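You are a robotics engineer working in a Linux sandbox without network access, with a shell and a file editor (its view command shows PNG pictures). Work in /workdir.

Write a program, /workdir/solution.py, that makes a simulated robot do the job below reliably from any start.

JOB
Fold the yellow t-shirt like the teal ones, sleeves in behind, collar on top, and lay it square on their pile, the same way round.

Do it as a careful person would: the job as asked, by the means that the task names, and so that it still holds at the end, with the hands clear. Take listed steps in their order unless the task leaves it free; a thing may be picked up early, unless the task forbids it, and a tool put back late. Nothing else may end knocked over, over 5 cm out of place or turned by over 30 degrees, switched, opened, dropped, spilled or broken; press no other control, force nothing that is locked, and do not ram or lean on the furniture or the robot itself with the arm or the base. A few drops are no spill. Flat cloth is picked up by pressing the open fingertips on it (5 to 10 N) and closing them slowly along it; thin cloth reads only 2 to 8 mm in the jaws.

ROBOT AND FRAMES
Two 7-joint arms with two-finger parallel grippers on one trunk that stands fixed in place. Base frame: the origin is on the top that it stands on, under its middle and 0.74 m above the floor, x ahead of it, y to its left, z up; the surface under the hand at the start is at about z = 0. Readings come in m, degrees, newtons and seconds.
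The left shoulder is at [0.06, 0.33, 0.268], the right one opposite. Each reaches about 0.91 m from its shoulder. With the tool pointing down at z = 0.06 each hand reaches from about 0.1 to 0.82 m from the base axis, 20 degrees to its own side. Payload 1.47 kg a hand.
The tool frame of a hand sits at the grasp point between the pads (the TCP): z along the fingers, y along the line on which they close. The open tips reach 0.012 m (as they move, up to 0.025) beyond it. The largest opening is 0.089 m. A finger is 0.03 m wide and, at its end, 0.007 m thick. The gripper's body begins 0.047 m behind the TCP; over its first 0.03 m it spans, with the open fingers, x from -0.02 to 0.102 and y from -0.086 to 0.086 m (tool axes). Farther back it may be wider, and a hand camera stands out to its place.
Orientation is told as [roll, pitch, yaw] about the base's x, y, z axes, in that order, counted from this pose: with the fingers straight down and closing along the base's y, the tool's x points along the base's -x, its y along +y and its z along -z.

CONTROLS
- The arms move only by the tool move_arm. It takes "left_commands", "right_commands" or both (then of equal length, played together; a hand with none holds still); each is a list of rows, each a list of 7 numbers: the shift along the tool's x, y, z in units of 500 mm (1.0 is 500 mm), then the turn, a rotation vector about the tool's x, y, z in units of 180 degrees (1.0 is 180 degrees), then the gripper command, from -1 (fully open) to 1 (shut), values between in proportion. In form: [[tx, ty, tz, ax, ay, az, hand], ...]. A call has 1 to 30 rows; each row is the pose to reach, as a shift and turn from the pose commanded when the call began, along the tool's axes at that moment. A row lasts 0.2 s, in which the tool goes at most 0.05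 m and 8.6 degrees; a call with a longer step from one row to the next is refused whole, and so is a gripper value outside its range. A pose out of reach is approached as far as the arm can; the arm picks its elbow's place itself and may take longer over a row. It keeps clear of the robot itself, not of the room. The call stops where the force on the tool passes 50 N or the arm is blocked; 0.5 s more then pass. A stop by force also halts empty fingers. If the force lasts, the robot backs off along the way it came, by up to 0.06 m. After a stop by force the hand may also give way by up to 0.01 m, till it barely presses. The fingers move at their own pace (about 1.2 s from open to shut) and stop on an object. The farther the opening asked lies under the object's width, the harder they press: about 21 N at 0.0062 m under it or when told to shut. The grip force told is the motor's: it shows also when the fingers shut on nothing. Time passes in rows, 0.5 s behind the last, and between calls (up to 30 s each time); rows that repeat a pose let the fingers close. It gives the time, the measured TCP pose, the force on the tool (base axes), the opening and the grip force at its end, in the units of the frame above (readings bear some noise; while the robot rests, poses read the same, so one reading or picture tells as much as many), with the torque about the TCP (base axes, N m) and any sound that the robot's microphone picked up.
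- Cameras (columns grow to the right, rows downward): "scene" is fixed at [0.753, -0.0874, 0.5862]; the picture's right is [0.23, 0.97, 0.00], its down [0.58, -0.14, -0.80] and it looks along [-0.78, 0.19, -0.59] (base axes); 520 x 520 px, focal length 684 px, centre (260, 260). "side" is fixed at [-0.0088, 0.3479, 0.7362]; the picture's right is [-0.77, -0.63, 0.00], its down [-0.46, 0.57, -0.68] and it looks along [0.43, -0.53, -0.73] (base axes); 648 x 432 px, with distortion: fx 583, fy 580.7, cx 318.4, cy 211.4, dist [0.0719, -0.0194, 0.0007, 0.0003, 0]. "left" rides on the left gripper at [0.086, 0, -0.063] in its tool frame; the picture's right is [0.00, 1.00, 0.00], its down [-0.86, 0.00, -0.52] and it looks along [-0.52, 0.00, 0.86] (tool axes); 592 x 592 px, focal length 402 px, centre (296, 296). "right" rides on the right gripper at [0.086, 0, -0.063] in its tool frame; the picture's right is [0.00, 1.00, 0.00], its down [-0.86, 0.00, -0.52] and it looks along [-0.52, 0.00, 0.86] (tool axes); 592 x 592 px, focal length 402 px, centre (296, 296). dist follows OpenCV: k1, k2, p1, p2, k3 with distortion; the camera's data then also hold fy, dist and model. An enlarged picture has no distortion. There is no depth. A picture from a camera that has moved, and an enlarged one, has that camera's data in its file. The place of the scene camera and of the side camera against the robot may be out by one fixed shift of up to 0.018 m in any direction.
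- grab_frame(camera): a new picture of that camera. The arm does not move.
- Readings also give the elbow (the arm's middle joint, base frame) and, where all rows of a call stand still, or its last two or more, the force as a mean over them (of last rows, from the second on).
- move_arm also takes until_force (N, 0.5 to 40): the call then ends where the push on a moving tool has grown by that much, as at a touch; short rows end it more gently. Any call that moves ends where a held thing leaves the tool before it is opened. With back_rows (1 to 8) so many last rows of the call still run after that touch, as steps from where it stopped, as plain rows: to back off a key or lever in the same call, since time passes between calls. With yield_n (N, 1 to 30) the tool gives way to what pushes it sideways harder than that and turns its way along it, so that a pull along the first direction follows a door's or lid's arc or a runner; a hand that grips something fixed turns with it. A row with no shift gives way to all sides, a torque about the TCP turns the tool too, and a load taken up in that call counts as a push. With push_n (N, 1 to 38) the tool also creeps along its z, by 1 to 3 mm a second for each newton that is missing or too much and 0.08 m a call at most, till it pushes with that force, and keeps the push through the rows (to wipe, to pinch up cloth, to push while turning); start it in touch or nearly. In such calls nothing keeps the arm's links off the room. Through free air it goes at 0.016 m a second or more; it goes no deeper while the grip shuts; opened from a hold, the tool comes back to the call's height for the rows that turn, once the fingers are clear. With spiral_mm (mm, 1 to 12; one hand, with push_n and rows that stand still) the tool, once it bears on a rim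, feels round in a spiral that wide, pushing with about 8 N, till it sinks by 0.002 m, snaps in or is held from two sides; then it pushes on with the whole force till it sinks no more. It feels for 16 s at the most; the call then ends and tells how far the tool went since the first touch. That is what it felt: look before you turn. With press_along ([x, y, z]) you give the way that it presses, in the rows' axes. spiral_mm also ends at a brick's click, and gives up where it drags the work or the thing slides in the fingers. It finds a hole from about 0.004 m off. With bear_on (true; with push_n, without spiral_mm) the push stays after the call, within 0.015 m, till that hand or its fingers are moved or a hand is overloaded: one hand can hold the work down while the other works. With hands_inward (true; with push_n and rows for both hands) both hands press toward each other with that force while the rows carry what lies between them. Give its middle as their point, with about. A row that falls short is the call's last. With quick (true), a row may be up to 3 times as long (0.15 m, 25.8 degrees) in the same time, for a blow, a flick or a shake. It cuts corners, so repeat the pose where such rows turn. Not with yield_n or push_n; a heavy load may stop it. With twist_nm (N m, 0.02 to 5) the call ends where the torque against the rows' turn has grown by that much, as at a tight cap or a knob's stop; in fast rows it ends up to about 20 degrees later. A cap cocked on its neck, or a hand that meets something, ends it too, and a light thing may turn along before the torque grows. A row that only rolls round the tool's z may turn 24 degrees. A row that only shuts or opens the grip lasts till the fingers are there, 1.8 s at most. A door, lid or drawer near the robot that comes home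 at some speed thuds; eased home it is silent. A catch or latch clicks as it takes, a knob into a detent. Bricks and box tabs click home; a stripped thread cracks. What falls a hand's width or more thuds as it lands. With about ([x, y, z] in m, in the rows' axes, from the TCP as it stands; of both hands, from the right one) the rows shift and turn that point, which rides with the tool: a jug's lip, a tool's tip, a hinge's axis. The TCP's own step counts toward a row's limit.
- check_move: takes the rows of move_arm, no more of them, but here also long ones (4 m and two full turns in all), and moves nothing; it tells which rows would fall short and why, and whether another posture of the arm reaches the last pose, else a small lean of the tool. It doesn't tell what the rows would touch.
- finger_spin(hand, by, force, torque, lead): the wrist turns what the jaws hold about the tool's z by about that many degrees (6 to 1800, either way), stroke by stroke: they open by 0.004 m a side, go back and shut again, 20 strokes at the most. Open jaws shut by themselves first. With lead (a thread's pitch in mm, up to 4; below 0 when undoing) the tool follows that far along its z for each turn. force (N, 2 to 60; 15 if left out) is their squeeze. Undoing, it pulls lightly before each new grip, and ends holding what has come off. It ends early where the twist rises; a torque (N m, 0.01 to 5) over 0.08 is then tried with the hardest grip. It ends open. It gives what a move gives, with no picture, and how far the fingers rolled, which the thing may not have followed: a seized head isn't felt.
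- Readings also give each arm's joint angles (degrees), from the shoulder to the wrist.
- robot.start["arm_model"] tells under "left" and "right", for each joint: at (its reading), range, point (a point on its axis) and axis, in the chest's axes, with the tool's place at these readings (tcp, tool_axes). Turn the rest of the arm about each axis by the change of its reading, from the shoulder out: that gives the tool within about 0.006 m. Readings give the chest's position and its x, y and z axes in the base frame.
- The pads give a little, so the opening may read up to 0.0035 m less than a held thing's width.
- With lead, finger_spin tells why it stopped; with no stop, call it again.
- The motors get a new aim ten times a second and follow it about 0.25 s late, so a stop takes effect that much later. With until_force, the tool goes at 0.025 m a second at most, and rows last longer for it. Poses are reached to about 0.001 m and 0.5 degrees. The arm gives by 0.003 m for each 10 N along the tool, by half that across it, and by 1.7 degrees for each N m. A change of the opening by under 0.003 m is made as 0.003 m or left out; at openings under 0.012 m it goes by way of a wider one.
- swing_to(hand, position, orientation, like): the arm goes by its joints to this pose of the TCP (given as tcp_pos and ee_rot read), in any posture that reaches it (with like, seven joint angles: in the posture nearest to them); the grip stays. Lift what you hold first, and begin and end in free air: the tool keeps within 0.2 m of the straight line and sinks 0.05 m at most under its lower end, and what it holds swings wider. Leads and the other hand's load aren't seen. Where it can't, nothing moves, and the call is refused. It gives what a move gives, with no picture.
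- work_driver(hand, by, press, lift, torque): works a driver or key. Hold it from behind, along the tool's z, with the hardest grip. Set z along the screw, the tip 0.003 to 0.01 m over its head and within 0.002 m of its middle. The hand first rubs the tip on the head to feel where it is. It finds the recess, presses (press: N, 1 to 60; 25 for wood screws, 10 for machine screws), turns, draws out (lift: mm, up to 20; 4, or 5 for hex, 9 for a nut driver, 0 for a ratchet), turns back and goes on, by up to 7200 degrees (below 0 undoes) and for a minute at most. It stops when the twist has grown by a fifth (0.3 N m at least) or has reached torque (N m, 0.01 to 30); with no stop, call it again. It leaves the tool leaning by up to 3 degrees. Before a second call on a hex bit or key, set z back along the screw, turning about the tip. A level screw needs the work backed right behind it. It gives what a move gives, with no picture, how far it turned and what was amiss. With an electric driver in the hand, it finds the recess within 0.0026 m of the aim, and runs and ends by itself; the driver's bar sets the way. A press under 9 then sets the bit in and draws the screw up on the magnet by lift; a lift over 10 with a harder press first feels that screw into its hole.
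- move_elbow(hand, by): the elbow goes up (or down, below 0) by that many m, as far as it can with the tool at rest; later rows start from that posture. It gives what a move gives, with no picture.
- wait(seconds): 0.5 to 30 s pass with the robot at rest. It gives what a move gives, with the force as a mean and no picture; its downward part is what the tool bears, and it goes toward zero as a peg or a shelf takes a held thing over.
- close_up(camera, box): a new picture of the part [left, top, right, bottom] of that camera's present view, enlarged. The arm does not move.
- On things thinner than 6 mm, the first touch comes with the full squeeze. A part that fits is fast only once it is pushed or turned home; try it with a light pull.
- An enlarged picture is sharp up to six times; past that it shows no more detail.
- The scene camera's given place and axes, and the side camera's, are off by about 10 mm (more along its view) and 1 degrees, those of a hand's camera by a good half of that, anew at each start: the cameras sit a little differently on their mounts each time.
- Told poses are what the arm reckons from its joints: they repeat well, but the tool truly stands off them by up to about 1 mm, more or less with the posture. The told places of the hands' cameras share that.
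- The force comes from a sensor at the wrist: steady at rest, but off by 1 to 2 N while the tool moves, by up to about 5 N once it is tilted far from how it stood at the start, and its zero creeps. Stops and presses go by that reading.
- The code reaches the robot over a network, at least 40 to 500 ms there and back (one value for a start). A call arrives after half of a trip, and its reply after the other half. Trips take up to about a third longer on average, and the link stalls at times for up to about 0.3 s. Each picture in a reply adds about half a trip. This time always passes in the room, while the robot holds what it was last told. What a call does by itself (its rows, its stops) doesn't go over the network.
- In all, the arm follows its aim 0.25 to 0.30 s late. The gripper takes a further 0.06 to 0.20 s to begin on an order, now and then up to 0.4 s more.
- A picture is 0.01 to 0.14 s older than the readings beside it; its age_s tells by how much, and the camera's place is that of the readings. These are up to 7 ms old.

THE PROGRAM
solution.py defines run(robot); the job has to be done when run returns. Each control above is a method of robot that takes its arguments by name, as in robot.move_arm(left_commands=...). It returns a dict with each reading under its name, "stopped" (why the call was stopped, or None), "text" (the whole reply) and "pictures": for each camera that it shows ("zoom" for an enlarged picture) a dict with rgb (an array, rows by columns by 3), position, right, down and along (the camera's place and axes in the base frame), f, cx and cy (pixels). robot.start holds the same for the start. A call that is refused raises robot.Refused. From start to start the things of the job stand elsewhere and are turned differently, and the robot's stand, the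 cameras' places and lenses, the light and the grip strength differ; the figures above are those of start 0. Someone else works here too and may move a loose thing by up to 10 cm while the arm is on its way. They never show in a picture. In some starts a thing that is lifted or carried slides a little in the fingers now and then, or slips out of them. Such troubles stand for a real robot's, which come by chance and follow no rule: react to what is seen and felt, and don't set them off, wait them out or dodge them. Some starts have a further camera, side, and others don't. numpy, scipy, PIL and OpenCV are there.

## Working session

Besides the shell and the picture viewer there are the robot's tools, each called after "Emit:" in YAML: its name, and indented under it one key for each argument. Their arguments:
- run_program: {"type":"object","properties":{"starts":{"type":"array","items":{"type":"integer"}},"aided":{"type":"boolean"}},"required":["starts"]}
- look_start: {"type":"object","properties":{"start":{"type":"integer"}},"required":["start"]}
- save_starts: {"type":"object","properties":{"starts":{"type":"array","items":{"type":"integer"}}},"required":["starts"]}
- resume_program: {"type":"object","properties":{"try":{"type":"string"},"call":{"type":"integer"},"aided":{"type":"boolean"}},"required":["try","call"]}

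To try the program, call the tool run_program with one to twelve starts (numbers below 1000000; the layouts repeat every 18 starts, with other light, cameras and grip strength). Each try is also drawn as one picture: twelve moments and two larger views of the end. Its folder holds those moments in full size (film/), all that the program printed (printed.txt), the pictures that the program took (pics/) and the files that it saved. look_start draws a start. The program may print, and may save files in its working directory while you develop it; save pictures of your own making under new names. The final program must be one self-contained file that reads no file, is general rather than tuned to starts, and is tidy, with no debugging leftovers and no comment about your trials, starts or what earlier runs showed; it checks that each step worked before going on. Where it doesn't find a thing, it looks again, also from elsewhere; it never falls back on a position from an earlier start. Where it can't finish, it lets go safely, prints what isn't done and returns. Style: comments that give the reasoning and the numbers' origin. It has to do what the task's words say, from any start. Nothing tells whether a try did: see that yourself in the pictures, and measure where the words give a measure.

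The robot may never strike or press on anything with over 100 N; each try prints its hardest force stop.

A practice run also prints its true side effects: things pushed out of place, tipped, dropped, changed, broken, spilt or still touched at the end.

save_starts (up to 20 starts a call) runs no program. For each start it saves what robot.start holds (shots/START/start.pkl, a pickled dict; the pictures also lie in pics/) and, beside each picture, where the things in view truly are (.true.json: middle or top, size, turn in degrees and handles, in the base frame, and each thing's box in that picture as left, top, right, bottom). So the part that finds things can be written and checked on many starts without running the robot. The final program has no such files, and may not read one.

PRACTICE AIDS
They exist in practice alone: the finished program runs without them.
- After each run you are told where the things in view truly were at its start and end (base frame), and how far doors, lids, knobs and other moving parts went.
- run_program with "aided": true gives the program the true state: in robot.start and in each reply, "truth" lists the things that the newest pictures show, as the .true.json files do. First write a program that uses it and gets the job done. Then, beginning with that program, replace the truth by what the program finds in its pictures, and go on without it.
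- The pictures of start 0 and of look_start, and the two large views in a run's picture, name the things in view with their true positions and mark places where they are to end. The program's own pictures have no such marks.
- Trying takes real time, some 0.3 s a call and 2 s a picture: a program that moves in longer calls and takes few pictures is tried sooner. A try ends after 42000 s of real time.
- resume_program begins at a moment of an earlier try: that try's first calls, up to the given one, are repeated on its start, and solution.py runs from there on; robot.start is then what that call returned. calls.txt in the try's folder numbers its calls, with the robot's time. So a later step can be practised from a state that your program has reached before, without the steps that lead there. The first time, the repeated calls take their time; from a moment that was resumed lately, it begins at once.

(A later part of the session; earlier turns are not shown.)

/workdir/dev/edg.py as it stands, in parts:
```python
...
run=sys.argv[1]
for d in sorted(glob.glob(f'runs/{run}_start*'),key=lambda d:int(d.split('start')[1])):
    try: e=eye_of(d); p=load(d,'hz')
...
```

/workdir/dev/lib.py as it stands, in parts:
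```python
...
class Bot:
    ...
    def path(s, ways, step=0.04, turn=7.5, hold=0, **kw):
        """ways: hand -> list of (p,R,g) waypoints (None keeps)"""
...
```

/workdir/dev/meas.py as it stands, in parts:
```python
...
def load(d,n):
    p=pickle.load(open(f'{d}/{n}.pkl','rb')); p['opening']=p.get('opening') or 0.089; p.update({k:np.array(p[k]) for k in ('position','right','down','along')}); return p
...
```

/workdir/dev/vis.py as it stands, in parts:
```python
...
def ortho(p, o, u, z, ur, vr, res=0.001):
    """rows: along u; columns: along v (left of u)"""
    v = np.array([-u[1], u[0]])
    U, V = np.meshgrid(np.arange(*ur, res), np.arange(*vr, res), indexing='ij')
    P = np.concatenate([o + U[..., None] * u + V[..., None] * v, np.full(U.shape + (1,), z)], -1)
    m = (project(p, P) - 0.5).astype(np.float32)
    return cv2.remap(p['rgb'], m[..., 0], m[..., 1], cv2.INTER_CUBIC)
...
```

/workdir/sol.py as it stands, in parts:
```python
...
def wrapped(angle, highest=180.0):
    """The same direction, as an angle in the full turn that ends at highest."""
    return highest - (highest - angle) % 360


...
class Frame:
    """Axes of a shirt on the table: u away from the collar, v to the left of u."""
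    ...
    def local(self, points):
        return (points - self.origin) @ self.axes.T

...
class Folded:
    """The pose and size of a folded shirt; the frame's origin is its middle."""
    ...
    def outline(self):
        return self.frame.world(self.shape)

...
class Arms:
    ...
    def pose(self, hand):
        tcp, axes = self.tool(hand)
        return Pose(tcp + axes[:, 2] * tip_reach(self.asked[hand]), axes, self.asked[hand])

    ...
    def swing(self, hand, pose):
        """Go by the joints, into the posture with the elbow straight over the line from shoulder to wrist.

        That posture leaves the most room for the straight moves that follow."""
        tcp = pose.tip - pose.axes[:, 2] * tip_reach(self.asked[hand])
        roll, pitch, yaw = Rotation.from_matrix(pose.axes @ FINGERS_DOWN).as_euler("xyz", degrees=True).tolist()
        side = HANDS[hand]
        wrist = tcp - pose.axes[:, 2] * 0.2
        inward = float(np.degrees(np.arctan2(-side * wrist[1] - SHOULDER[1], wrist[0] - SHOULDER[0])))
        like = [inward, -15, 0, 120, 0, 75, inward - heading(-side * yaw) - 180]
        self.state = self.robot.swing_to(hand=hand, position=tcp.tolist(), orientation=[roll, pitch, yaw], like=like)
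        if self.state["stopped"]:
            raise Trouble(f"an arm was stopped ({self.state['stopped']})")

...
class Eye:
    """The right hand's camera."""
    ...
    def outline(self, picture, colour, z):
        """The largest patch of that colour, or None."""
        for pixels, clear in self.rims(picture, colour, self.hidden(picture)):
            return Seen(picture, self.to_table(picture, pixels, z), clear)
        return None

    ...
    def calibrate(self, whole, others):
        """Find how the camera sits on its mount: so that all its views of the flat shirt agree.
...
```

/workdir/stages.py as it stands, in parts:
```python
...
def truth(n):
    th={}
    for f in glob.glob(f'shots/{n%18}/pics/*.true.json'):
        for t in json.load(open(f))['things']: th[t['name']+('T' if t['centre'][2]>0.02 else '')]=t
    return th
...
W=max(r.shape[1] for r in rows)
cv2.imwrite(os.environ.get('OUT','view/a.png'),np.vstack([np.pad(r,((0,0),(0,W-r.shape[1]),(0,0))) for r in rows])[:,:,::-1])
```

```bash
cd /workdir; cmp solution.py runs/014_start802747/solution.py && echo same; ls runs/014_start802747/pics | tr '\n' ' '; cat > dev/fin.py <<'EOF'
"""Measures the last picture of each try of a run against the pile's true pose."""
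import sys,glob,json; sys.path.insert(0,'dev'); sys.path.insert(0,'.')
from vis import *
from sol import *
run=sys.argv[1]; ims=[]
def pic(f,op=0.089):
    j=json.load(open(f[:-4]+'.json')); j=j.get('camera',j) if isinstance(j.get('camera'),dict) else j
    return dict({k:(np.array(v) if isinstance(v,list) else v) for k,v in j.items()},rgb=cv2.imread(f)[:,:,::-1].copy(),opening=op)
for d in sorted(glob.glob(f'runs/{run}_start*'),key=lambda d:int(d.split('start')[1])%18):
    n=int(d.split('start')[1]); fs=[f for f in sorted(glob.glob(d+'/pics/*_right.png')) if not f.split('/')[-1].startswith('000')]
    t=[t for f in glob.glob(f'shots/{n%18}/pics/*.true.json') for t in json.load(open(f))['things'] if 'teal' in t['name'] and t['centre'][2]>0.02][0]
    e=Eye(None); P=[pic(f) for f in fs[2:6]]; gap=e.calibrate(P[3],P[:3]); p=pic(fs[-1])
    T=Frame(t['centre'][:2],t['yaw']-90); F=Folded(e.outline(p,'yellow',0.053).points,T.yaw); S=T.local(F.outline())
    L,W=max(t['size'][:2]),min(t['size'][:2])
    print(n,n%18,len(fs),f'cal {gap:.4f} {F.length:.3f}x{F.width:.3f} pile {L}x{W} filled {F.filled:.2f} yaw {wrapped(F.frame.yaw-T.yaw):5.1f} edges mm',np.round(1000*np.array([S[:,0].min()+L/2,S[:,0].max()-L/2,S[:,1].min()+W/2,S[:,1].max()-W/2])).astype(int))
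    A=np.array([p['right'],p['down'],p['along']]).T; B=A@Rotation.from_rotvec(e.error[3:]).as_matrix()
    q=dict(p,position=p['position']+A@e.error[:3],right=B[:,0],down=B[:,1],along=B[:,2])
    im=ortho(q,T.origin,T.u[:2],0.053,(-0.14,0.14),(-0.13,0.13),0.001); im=np.ascontiguousarray(np.clip(im*(185/np.percentile(im[...,0],90)),0,255).astype(np.uint8))
    cv2.rectangle(im,(int(130-W*500),int(140-L*500)),(int(130+W*500),int(140+L*500)),(255,255,255),1)
    cv2.putText(im,str(n),(5,20),0,0.6,(0,255,0),2); ims.append(im)
cv2.imwrite('view/a.png',np.vstack([np.hstack(ims[i:i+6]) for i in range(0,len(ims),6)])[:,:,::-1])
EOF
python3 dev/fin.py 014; grep -h -i -c "slip\|left the tool\|thud" runs/014_start*/calls.txt | tr '\n' ' '
```

```text
same
000_left.json 000_left.png 000_right.json 000_right.png 000_scene.json 000_scene.png 000_side.json 000_side.png 004_right.json 004_right.png 009_right.json 009_right.png 012_right.json 012_right.png 014_right.json 014_right.png 016_right.json 016_right.png 019_right.json 019_right.png 024_right.json 024_right.png 033_right.json 033_right.png 038_right.json 038_right.png 046_right.json 046_right.png 051_right.json 051_right.png 059_right.json 059_right.png 062_right.json 062_right.png 069_right.json 069_right.png 075_right.json 075_right.png 092_right.json 092_right.png 558540 0 16 cal 0.0007 0.200x0.165 pile 0.199x0.18 filled 0.91 yaw   3.6 edges mm [ 1  1  1 -8]
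802747 1 16 cal 0.0006 0.201x0.167 pile 0.199x0.18 filled 0.88 yaw  -1.3 edges mm [-6 -2  4 -9]
223670 2 16 cal 0.0006 0.200x0.166 pile 0.199x0.18 filled 0.92 yaw  -0.5 edges mm [ 2  4  8 -5]
781060 4 16 cal 0.0006 0.202x0.167 pile 0.199x0.18 filled 0.89 yaw  -1.9 edges mm [-6 -1  4 -6]
944376 6 16 cal 0.0006 0.200x0.170 pile 0.199x0.18 filled 0.90 yaw   1.6 edges mm [-4 -4  6 -3]
802772 8 16 cal 0.0007 0.204x0.169 pile 0.199x0.18 filled 0.89 yaw  -0.7 edges mm [ 2  8  5 -6]
266266 10 16 cal 0.0005 0.201x0.166 pile 0.199x0.18 filled 0.91 yaw   1.0 edges mm [ 6  9  6 -8]
423263 11 16 cal 0.0005 0.203x0.165 pile 0.199x0.18 filled 0.89 yaw  -1.1 edges mm [  0   5   5 -10]
220404 12 16 cal 0.0004 0.202x0.168 pile 0.199x0.18 filled 0.88 yaw  -1.6 edges mm [-4 -2  6 -4]
750145 13 16 cal 0.0005 0.206x0.167 pile 0.199x0.18 filled 0.88 yaw   1.2 edges mm [-7 -1  8 -6]
779632 16 16 cal 0.0008 0.204x0.167 pile 0.199x0.18 filled 0.89 yaw  -1.1 edges mm [-4  2  8 -4]
666341 17 16 cal 0.0005 0.207x0.171 pile 0.199x0.18 filled 0.91 yaw  -0.9 edges mm [-1  8  5 -3]
0 0 0 0 0 0 0 0 0 0 0 0 
```

View /workdir/view/a.png

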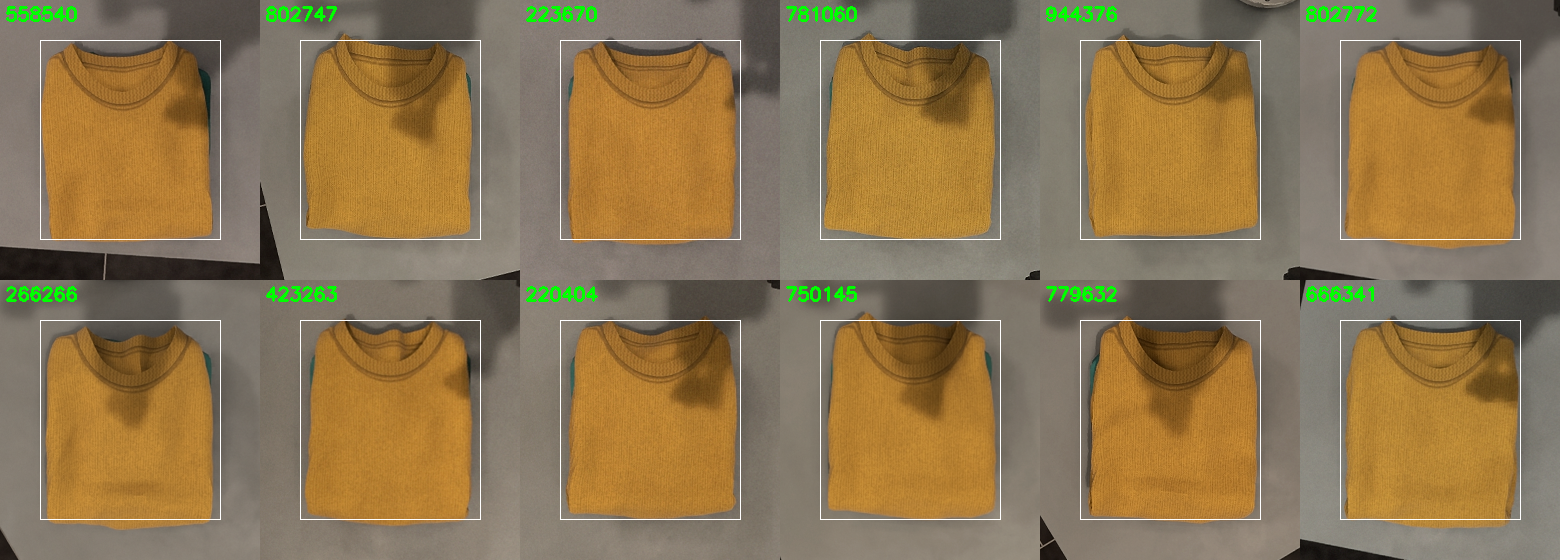

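View /workdir/runs/014_start802747/film.png

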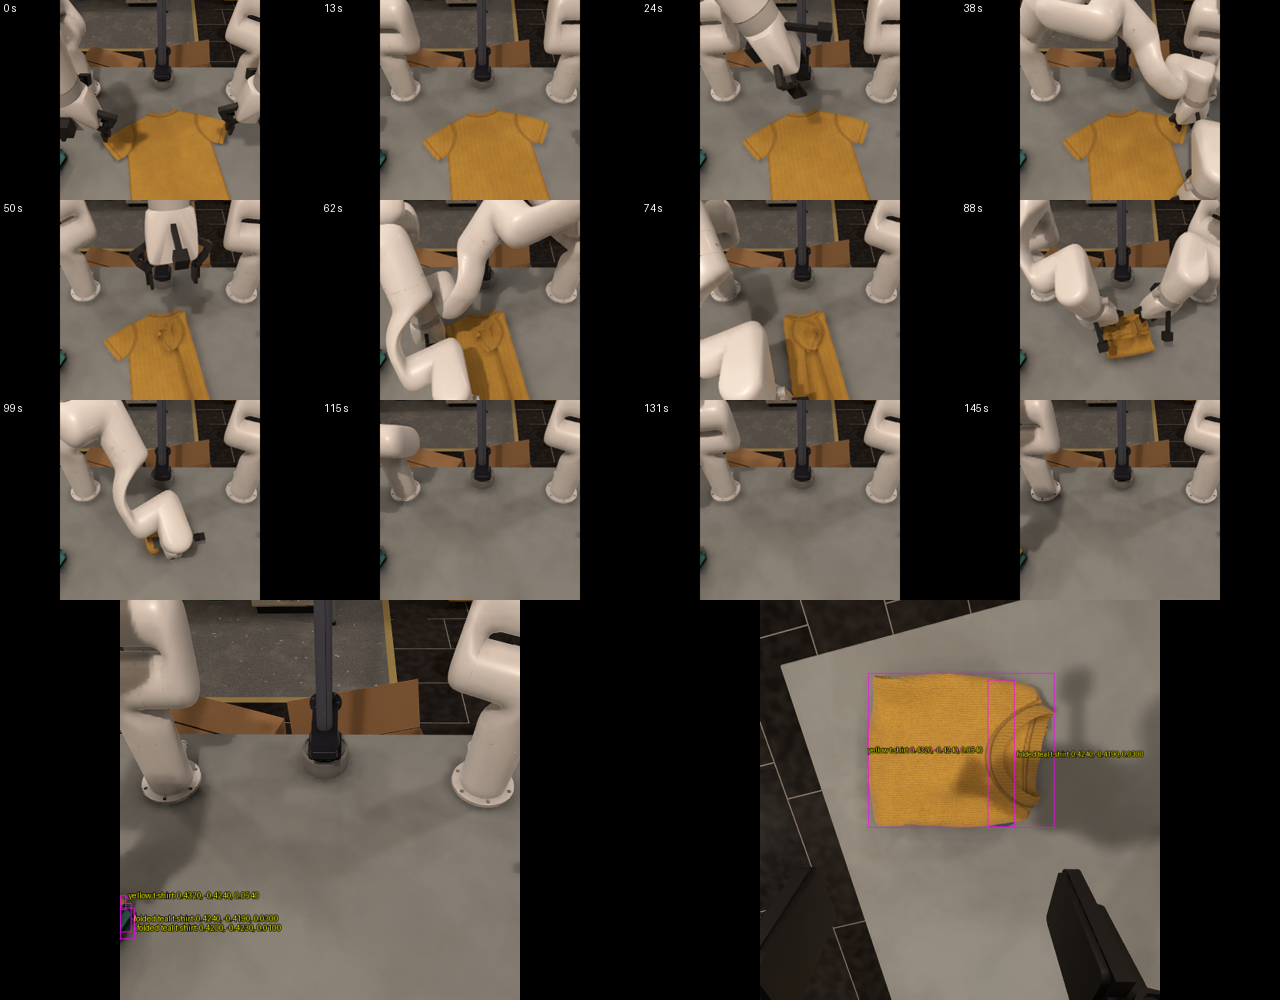

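Emit:
run_program:
  starts: [143967,836789,36187,618381,579848,210129]

```text
start 143967: the program ran to its end; ended at 158 s after 71 calls; force stops 0; side effects: none; picture: runs/015_start143967/film.png
truly, at the start (base frame, m): yellow t-shirt middle [0.27, 0.044, 0.002], its own corners (two of the hem, then the upper outer ends) [[0.459, 0.215, 0.002], [0.489, -0.085, 0.003], [0.193, -0.195, 0.003], [0.146, 0.263, 0.003]], the middle of its top edge [0.091, 0.026, 0.002], 100% lying open; folded teal t-shirt middle [0.391, -0.335, 0.03], turned 85.0 degrees; folded teal t-shirt middle [0.386, -0.34, 0.01], turned 83.0 degrees
truly, at the end (base frame, m): yellow t-shirt middle [0.402, -0.338, 0.053], its own corners (two of the hem, then the upper outer ends) [[0.285, -0.376, 0.049], [0.313, -0.283, 0.046], [0.383, -0.383, 0.051], [0.393, -0.302, 0.054]], the middle of its top edge [0.305, -0.323, 0.047], 26% lying open; folded teal t-shirt middle [0.391, -0.335, 0.03], turned 85.0 degrees; folded teal t-shirt middle [0.386, -0.34, 0.01], turned 83.0 degrees
Done: the shirt is folded and lies square on the pile.

start 836789: the program ran to its end; ended at 131 s after 68 calls; force stops 0; side effects: none; picture: runs/015_start836789/film.png
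truly, at the start (base frame, m): yellow t-shirt middle [0.273, 0.026, 0.002], its own corners (two of the hem, then the upper outer ends) [[0.49, 0.16, 0.002], [0.465, -0.14, 0.003], [0.154, -0.195, 0.003], [0.191, 0.264, 0.003]], the middle of its top edge [0.094, 0.041, 0.002], 100% lying open; folded teal t-shirt middle [0.292, -0.365, 0.03], turned 118.0 degrees; folded teal t-shirt middle [0.291, -0.373, 0.01], turned 115.0 degrees
truly, at the end (base frame, m): yellow t-shirt middle [0.306, -0.361, 0.054], its own corners (two of the hem, then the upper outer ends) [[0.23, -0.432, 0.049], [0.208, -0.361, 0.049], [0.308, -0.404, 0.051], [0.268, -0.334, 0.055]], the middle of its top edge [0.222, -0.403, 0.042], 26% lying open; folded teal t-shirt middle [0.293, -0.365, 0.03], turned 118.0 degrees; folded teal t-shirt middle [0.292, -0.373, 0.01], turned 115.0 degrees
Done: the shirt is folded and lies square on the pile.

start 36187: the program ran to its end; ended at 135 s after 71 calls; force stops 0; side effects: none; picture: runs/015_start36187/film.png
truly, at the start (base frame, m): yellow t-shirt middle [0.373, 0.031, 0.002], its own corners (two of the hem, then the upper outer ends) [[0.571, 0.191, 0.002], [0.585, -0.11, 0.003], [0.283, -0.204, 0.003], [0.261, 0.256, 0.003]], the middle of its top edge [0.193, 0.022, 0.002], 100% lying open; folded teal t-shirt middle [0.376, -0.371, 0.03], turned 109.0 degrees; folded teal t-shirt middle [0.373, -0.382, 0.01], turned 107.0 degrees
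truly, at the end (base frame, m): yellow t-shirt middle [0.387, -0.366, 0.053], its own corners (two of the hem, then the upper outer ends) [[0.31, -0.44, 0.044], [0.282, -0.359, 0.047], [0.389, -0.414, 0.051], [0.357, -0.332, 0.055]], the middle of its top edge [0.289, -0.39, 0.047], 27% lying open; folded teal t-shirt middle [0.377, -0.371, 0.03], turned 109.0 degrees; folded teal t-shirt middle [0.374, -0.382, 0.01], turned 106.0 degrees; shelf pin box middle [0.44, 0.505, 0.009], turned 174.0 degrees
Done: the shirt is folded and lies square on the pile.

start 618381: the program ran to its end; ended at 143 s after 68 calls; force stops 0; side effects: none; picture: runs/015_start618381/film.png
truly, at the start (base frame, m): yellow t-shirt middle [0.285, 0.018, 0.002], its own corners (two of the hem, then the upper outer ends) [[0.482, 0.179, 0.002], [0.498, -0.122, 0.003], [0.196, -0.217, 0.003], [0.172, 0.242, 0.003]], the middle of its top edge [0.105, 0.008, 0.002], 100% lying open; folded teal t-shirt middle [0.276, -0.391, 0.03], turned 80.0 degrees; folded teal t-shirt middle [0.271, -0.395, 0.01], turned 77.0 degrees; shelf pin box middle [0.39, 0.505, 0.009], turned 174.0 degrees
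truly, at the end (base frame, m): yellow t-shirt middle [0.286, -0.392, 0.054], its own corners (two of the hem, then the upper outer ends) [[0.165, -0.423, 0.05], [0.212, -0.334, 0.045], [0.264, -0.42, 0.051], [0.28, -0.352, 0.053]], the middle of its top edge [0.192, -0.362, 0.065], 26% lying open; folded teal t-shirt middle [0.276, -0.391, 0.03], turned 80.0 degrees; folded teal t-shirt middle [0.271, -0.395, 0.01], turned 77.0 degrees; shelf pin box middle [0.39, 0.505, 0.009], turned 174.0 degrees; wax tin middle [0.25, 0.57, 0.009], turned 78.0 degrees; brown mailer left inner wall middle [0.395, 0.601, 0.002], turned to 0.0 degrees (shut 90.0, open 0.0); brown mailer left wall top middle [0.395, 0.635, 0.002], turned to 0.0 degrees (shut 90.0, open 0.0); brown mailer left outer wall middle [0.395, 0.67, 0.002], turned to -0.0 degrees (shut 90.0, open 0.0); brown mailer left back ear middle [0.306, 0.679, 0.002], turned to 0.0 degrees (shut 90.0, open 0.0); brown mailer left front ear middle [0.484, 0.679, 0.002], turned to -0.0 degrees (shut 90.0, open 0.0); brown mailer left lid wing middle [0.215, 0.69, 0.002], turned to 0.0 degrees (shut 90.0, open 0.0)
truly, parts that move: brown mailer left inner wall turns from 90 (shut) to 0 (open) degrees: 0 at the start, 0 to 0 on the way, 0 at the end; brown mailer left wall top turns from 90 (shut) to 0 (open) degrees: 0 at the start, 0 to 0 on the way, 0 at the end; brown mailer left outer wall turns from 90 (shut) to 0 (open) degrees: -0 at the start, -0 to -0 on the way, -0 at the end; brown mailer left back ear turns from 90 (shut) to 0 (open) degrees: 0 at the start, 0 to 0 on the way, 0 at the end; brown mailer left front ear turns from 90 (shut) to 0 (open) degrees: -0 at the start, -0 to -0 on the way, -0 at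 the end; brown mailer left lid wing turns from 90 (shut) to 0 (open) degrees: 0 at the start, 0 to 0 on the way, 0 at the end
Done: the shirt is folded and lies square on the pile.

start 579848: the program ran to its end; ended at 145 s after 71 calls; force stops 0; side effects: none; picture: runs/015_start579848/film.png
truly, at the start (base frame, m): yellow t-shirt middle [0.276, 0.04, 0.002], its own corners (two of the hem, then the upper outer ends) [[0.485, 0.186, 0.002], [0.478, -0.115, 0.003], [0.17, -0.188, 0.003], [0.18, 0.273, 0.003]], the middle of its top edge [0.096, 0.044, 0.002], 100% lying open; folded teal t-shirt middle [0.383, -0.359, 0.03], turned 96.0 degrees; folded teal t-shirt middle [0.378, -0.367, 0.01], turned 93.0 degrees
truly, at the end (base frame, m): yellow t-shirt middle [0.399, -0.357, 0.054], its own corners (two of the hem, then the upper outer ends) [[0.307, -0.414, 0.046], [0.32, -0.329, 0.047], [0.387, -0.399, 0.051], [0.38, -0.326, 0.057]], the middle of its top edge [0.298, -0.36, 0.043], 26% lying open; folded teal t-shirt middle [0.384, -0.359, 0.03], turned 96.0 degrees; folded teal t-shirt middle [0.378, -0.367, 0.01], turned 93.0 degrees; shelf pin box middle [0.39, 0.505, 0.009], turned 174.0 degrees; wax tin middle [0.25, 0.57, 0.009], turned 78.0 degrees; brown mailer left inner wall middle [0.395, 0.601, 0.002], turned to 0.0 degrees (shut 90.0, open 0.0); brown mailer left wall top middle [0.395, 0.635, 0.002], turned to 0.0 degrees (shut 90.0, open 0.0); brown mailer left outer wall middle [0.395, 0.67, 0.002], turned to -0.0 degrees (shut 90.0, open 0.0); brown mailer left back ear middle [0.306, 0.679, 0.002], turned to 0.0 degrees (shut 90.0, open 0.0); brown mailer left front ear middle [0.484, 0.679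, 0.002], turned to -0.0 degrees (shut 90.0, open 0.0); brown mailer left lid wing middle [0.215, 0.69, 0.002], turned to 0.0 degrees (shut 90.0, open 0.0)
truly, parts that move: brown mailer left inner wall turns from 90 (shut) to 0 (open) degrees: 0 at the start, 0 to 0 on the way, 0 at the end; brown mailer left wall top turns from 90 (shut) to 0 (open) degrees: 0 at the start, 0 to 0 on the way, 0 at the end; brown mailer left outer wall turns from 90 (shut) to 0 (open) degrees: -0 at the start, -0 to -0 on the way, -0 at the end; brown mailer left back ear turns from 90 (shut) to 0 (open) degrees: 0 at the start, 0 to 0 on the way, 0 at the end; brown mailer left front ear turns from 90 (shut) to 0 (open) degrees: -0 at the start, -0 to -0 on the way, -0 at the end; brown mailer left lid wing turns from 90 (shut) to 0 (open) degrees: 0 at the start, 0 to 0 on the way, 0 at the end
Done: the shirt is folded and lies square on the pile.

start 210129: the program ran to its end; ended at 147 s after 71 calls; force stops 0; side effects: none; picture: runs/015_start210129/film.png
truly, at the start (base frame, m): yellow t-shirt middle [0.293, 0.046, 0.002], its own corners (two of the hem, then the upper outer ends) [[0.465, 0.234, 0.002], [0.524, -0.061, 0.003], [0.24, -0.2, 0.003], [0.149, 0.252, 0.003]], the middle of its top edge [0.117, 0.01, 0.002], 100% lying open; folded teal t-shirt middle [0.401, -0.42, 0.03], turned 75.0 degrees; folded teal t-shirt middle [0.397, -0.423, 0.01], turned 72.0 degrees
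truly, at the end (base frame, m): yellow t-shirt middle [0.409, -0.422, 0.053], its own corners (two of the hem, then the upper outer ends) [[0.294, -0.435, 0.051], [0.334, -0.362, 0.043], [0.384, -0.456, 0.049], [0.404, -0.385, 0.054]], the middle of its top edge [0.316, -0.384, 0.052], 27% lying open; folded teal t-shirt middle [0.402, -0.42, 0.03], turned 75.0 degrees; folded teal t-shirt middle [0.398, -0.424, 0.01], turned 72.0 degrees; shelf pin box middle [0.39, 0.505, 0.009], turned 174.0 degrees; wax tin middle [0.25, 0.57, 0.009], turned 78.0 degrees; brown mailer left inner wall middle [0.395, 0.601, 0.002], turned to 0.0 degrees (shut 90.0, open 0.0); brown mailer left wall top middle [0.395, 0.635, 0.002], turned to 0.0 degrees (shut 90.0, open 0.0); brown mailer left outer wall middle [0.395, 0.67, 0.002], turned to -0.0 degrees (shut 90.0, open 0.0); brown mailer left front ear middle [0.484, 0.679, 0.002], turned to -0.0 degrees (shut 90.0, open 0.0)
truly, parts that move: brown mailer left inner wall turns from 90 (shut) to 0 (open) degrees: 0 at the start, 0 to 0 on the way, 0 at the end; brown mailer left wall top turns from 90 (shut) to 0 (open) degrees: 0 at the start, 0 to 0 on the way, 0 at the end; brown mailer left outer wall turns from 90 (shut) to 0 (open) degrees: -0 at the start, -0 to -0 on the way, -0 at the end; brown mailer left front ear turns from 90 (shut) to 0 (open) degrees: -0 at the start, -0 to -0 on the way, -0 at the end
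Done: the shirt is folded and lies square on the pile.
```

```bash
cd /workdir; python3 dev/fin.py 015; cmp solution.py runs/015_start143967/solution.py && cmp solution.py sol.py && echo "final file = tested file"; grep -n "^import\|^from\|print(" solution.py
```

```text
143967 3 16 cal 0.0006 0.203x0.166 pile 0.199x0.18 filled 0.90 yaw  -1.9 edges mm [-7  0  5 -8]
836789 5 16 cal 0.0012 0.204x0.165 pile 0.199x0.18 filled 0.87 yaw  -2.3 edges mm [ -2   5   0 -12]
36187 7 16 cal 0.0009 0.200x0.165 pile 0.199x0.18 filled 0.91 yaw  -2.2 edges mm [ 2  2  9 -3]
618381 9 16 cal 0.0007 0.204x0.164 pile 0.199x0.18 filled 0.88 yaw  -2.4 edges mm [-4  2  5 -9]
579848 14 16 cal 0.0007 0.203x0.165 pile 0.199x0.18 filled 0.91 yaw  -1.0 edges mm [ 4  9  9 -5]
210129 15 16 cal 0.0005 0.200x0.170 pile 0.199x0.18 filled 0.89 yaw  -3.3 edges mm [-9 -4  4 -3]
final file = tested file
10:from collections import namedtuple
11:from contextlib import suppress
13:import cv2
14:import numpy as np
15:from scipy.optimize import least_squares
16:from scipy.spatial import cKDTree
17:from scipy.spatial.transform import Rotation
914:            print(f"Stopped, as {trouble}. Not done: {', '.join(name for name, _ in steps[done:])}.")
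916:    print("Done: the shirt is folded and lies square on the pile.")
```

View /workdir/view/a.png

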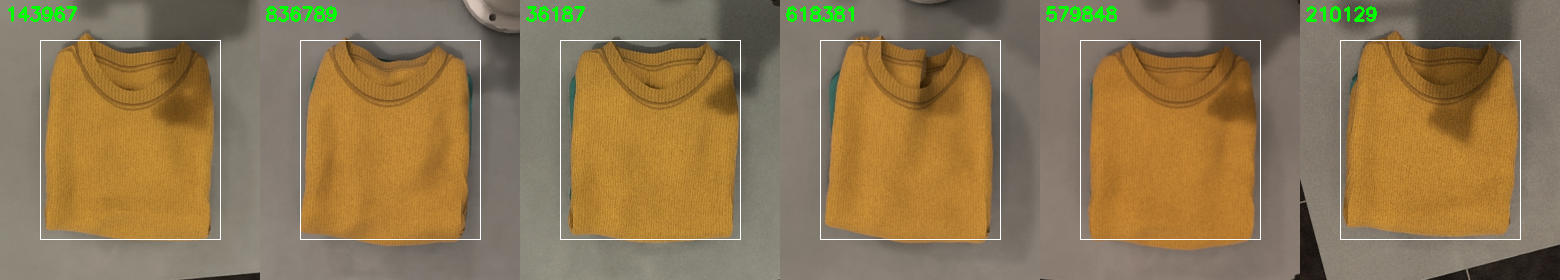

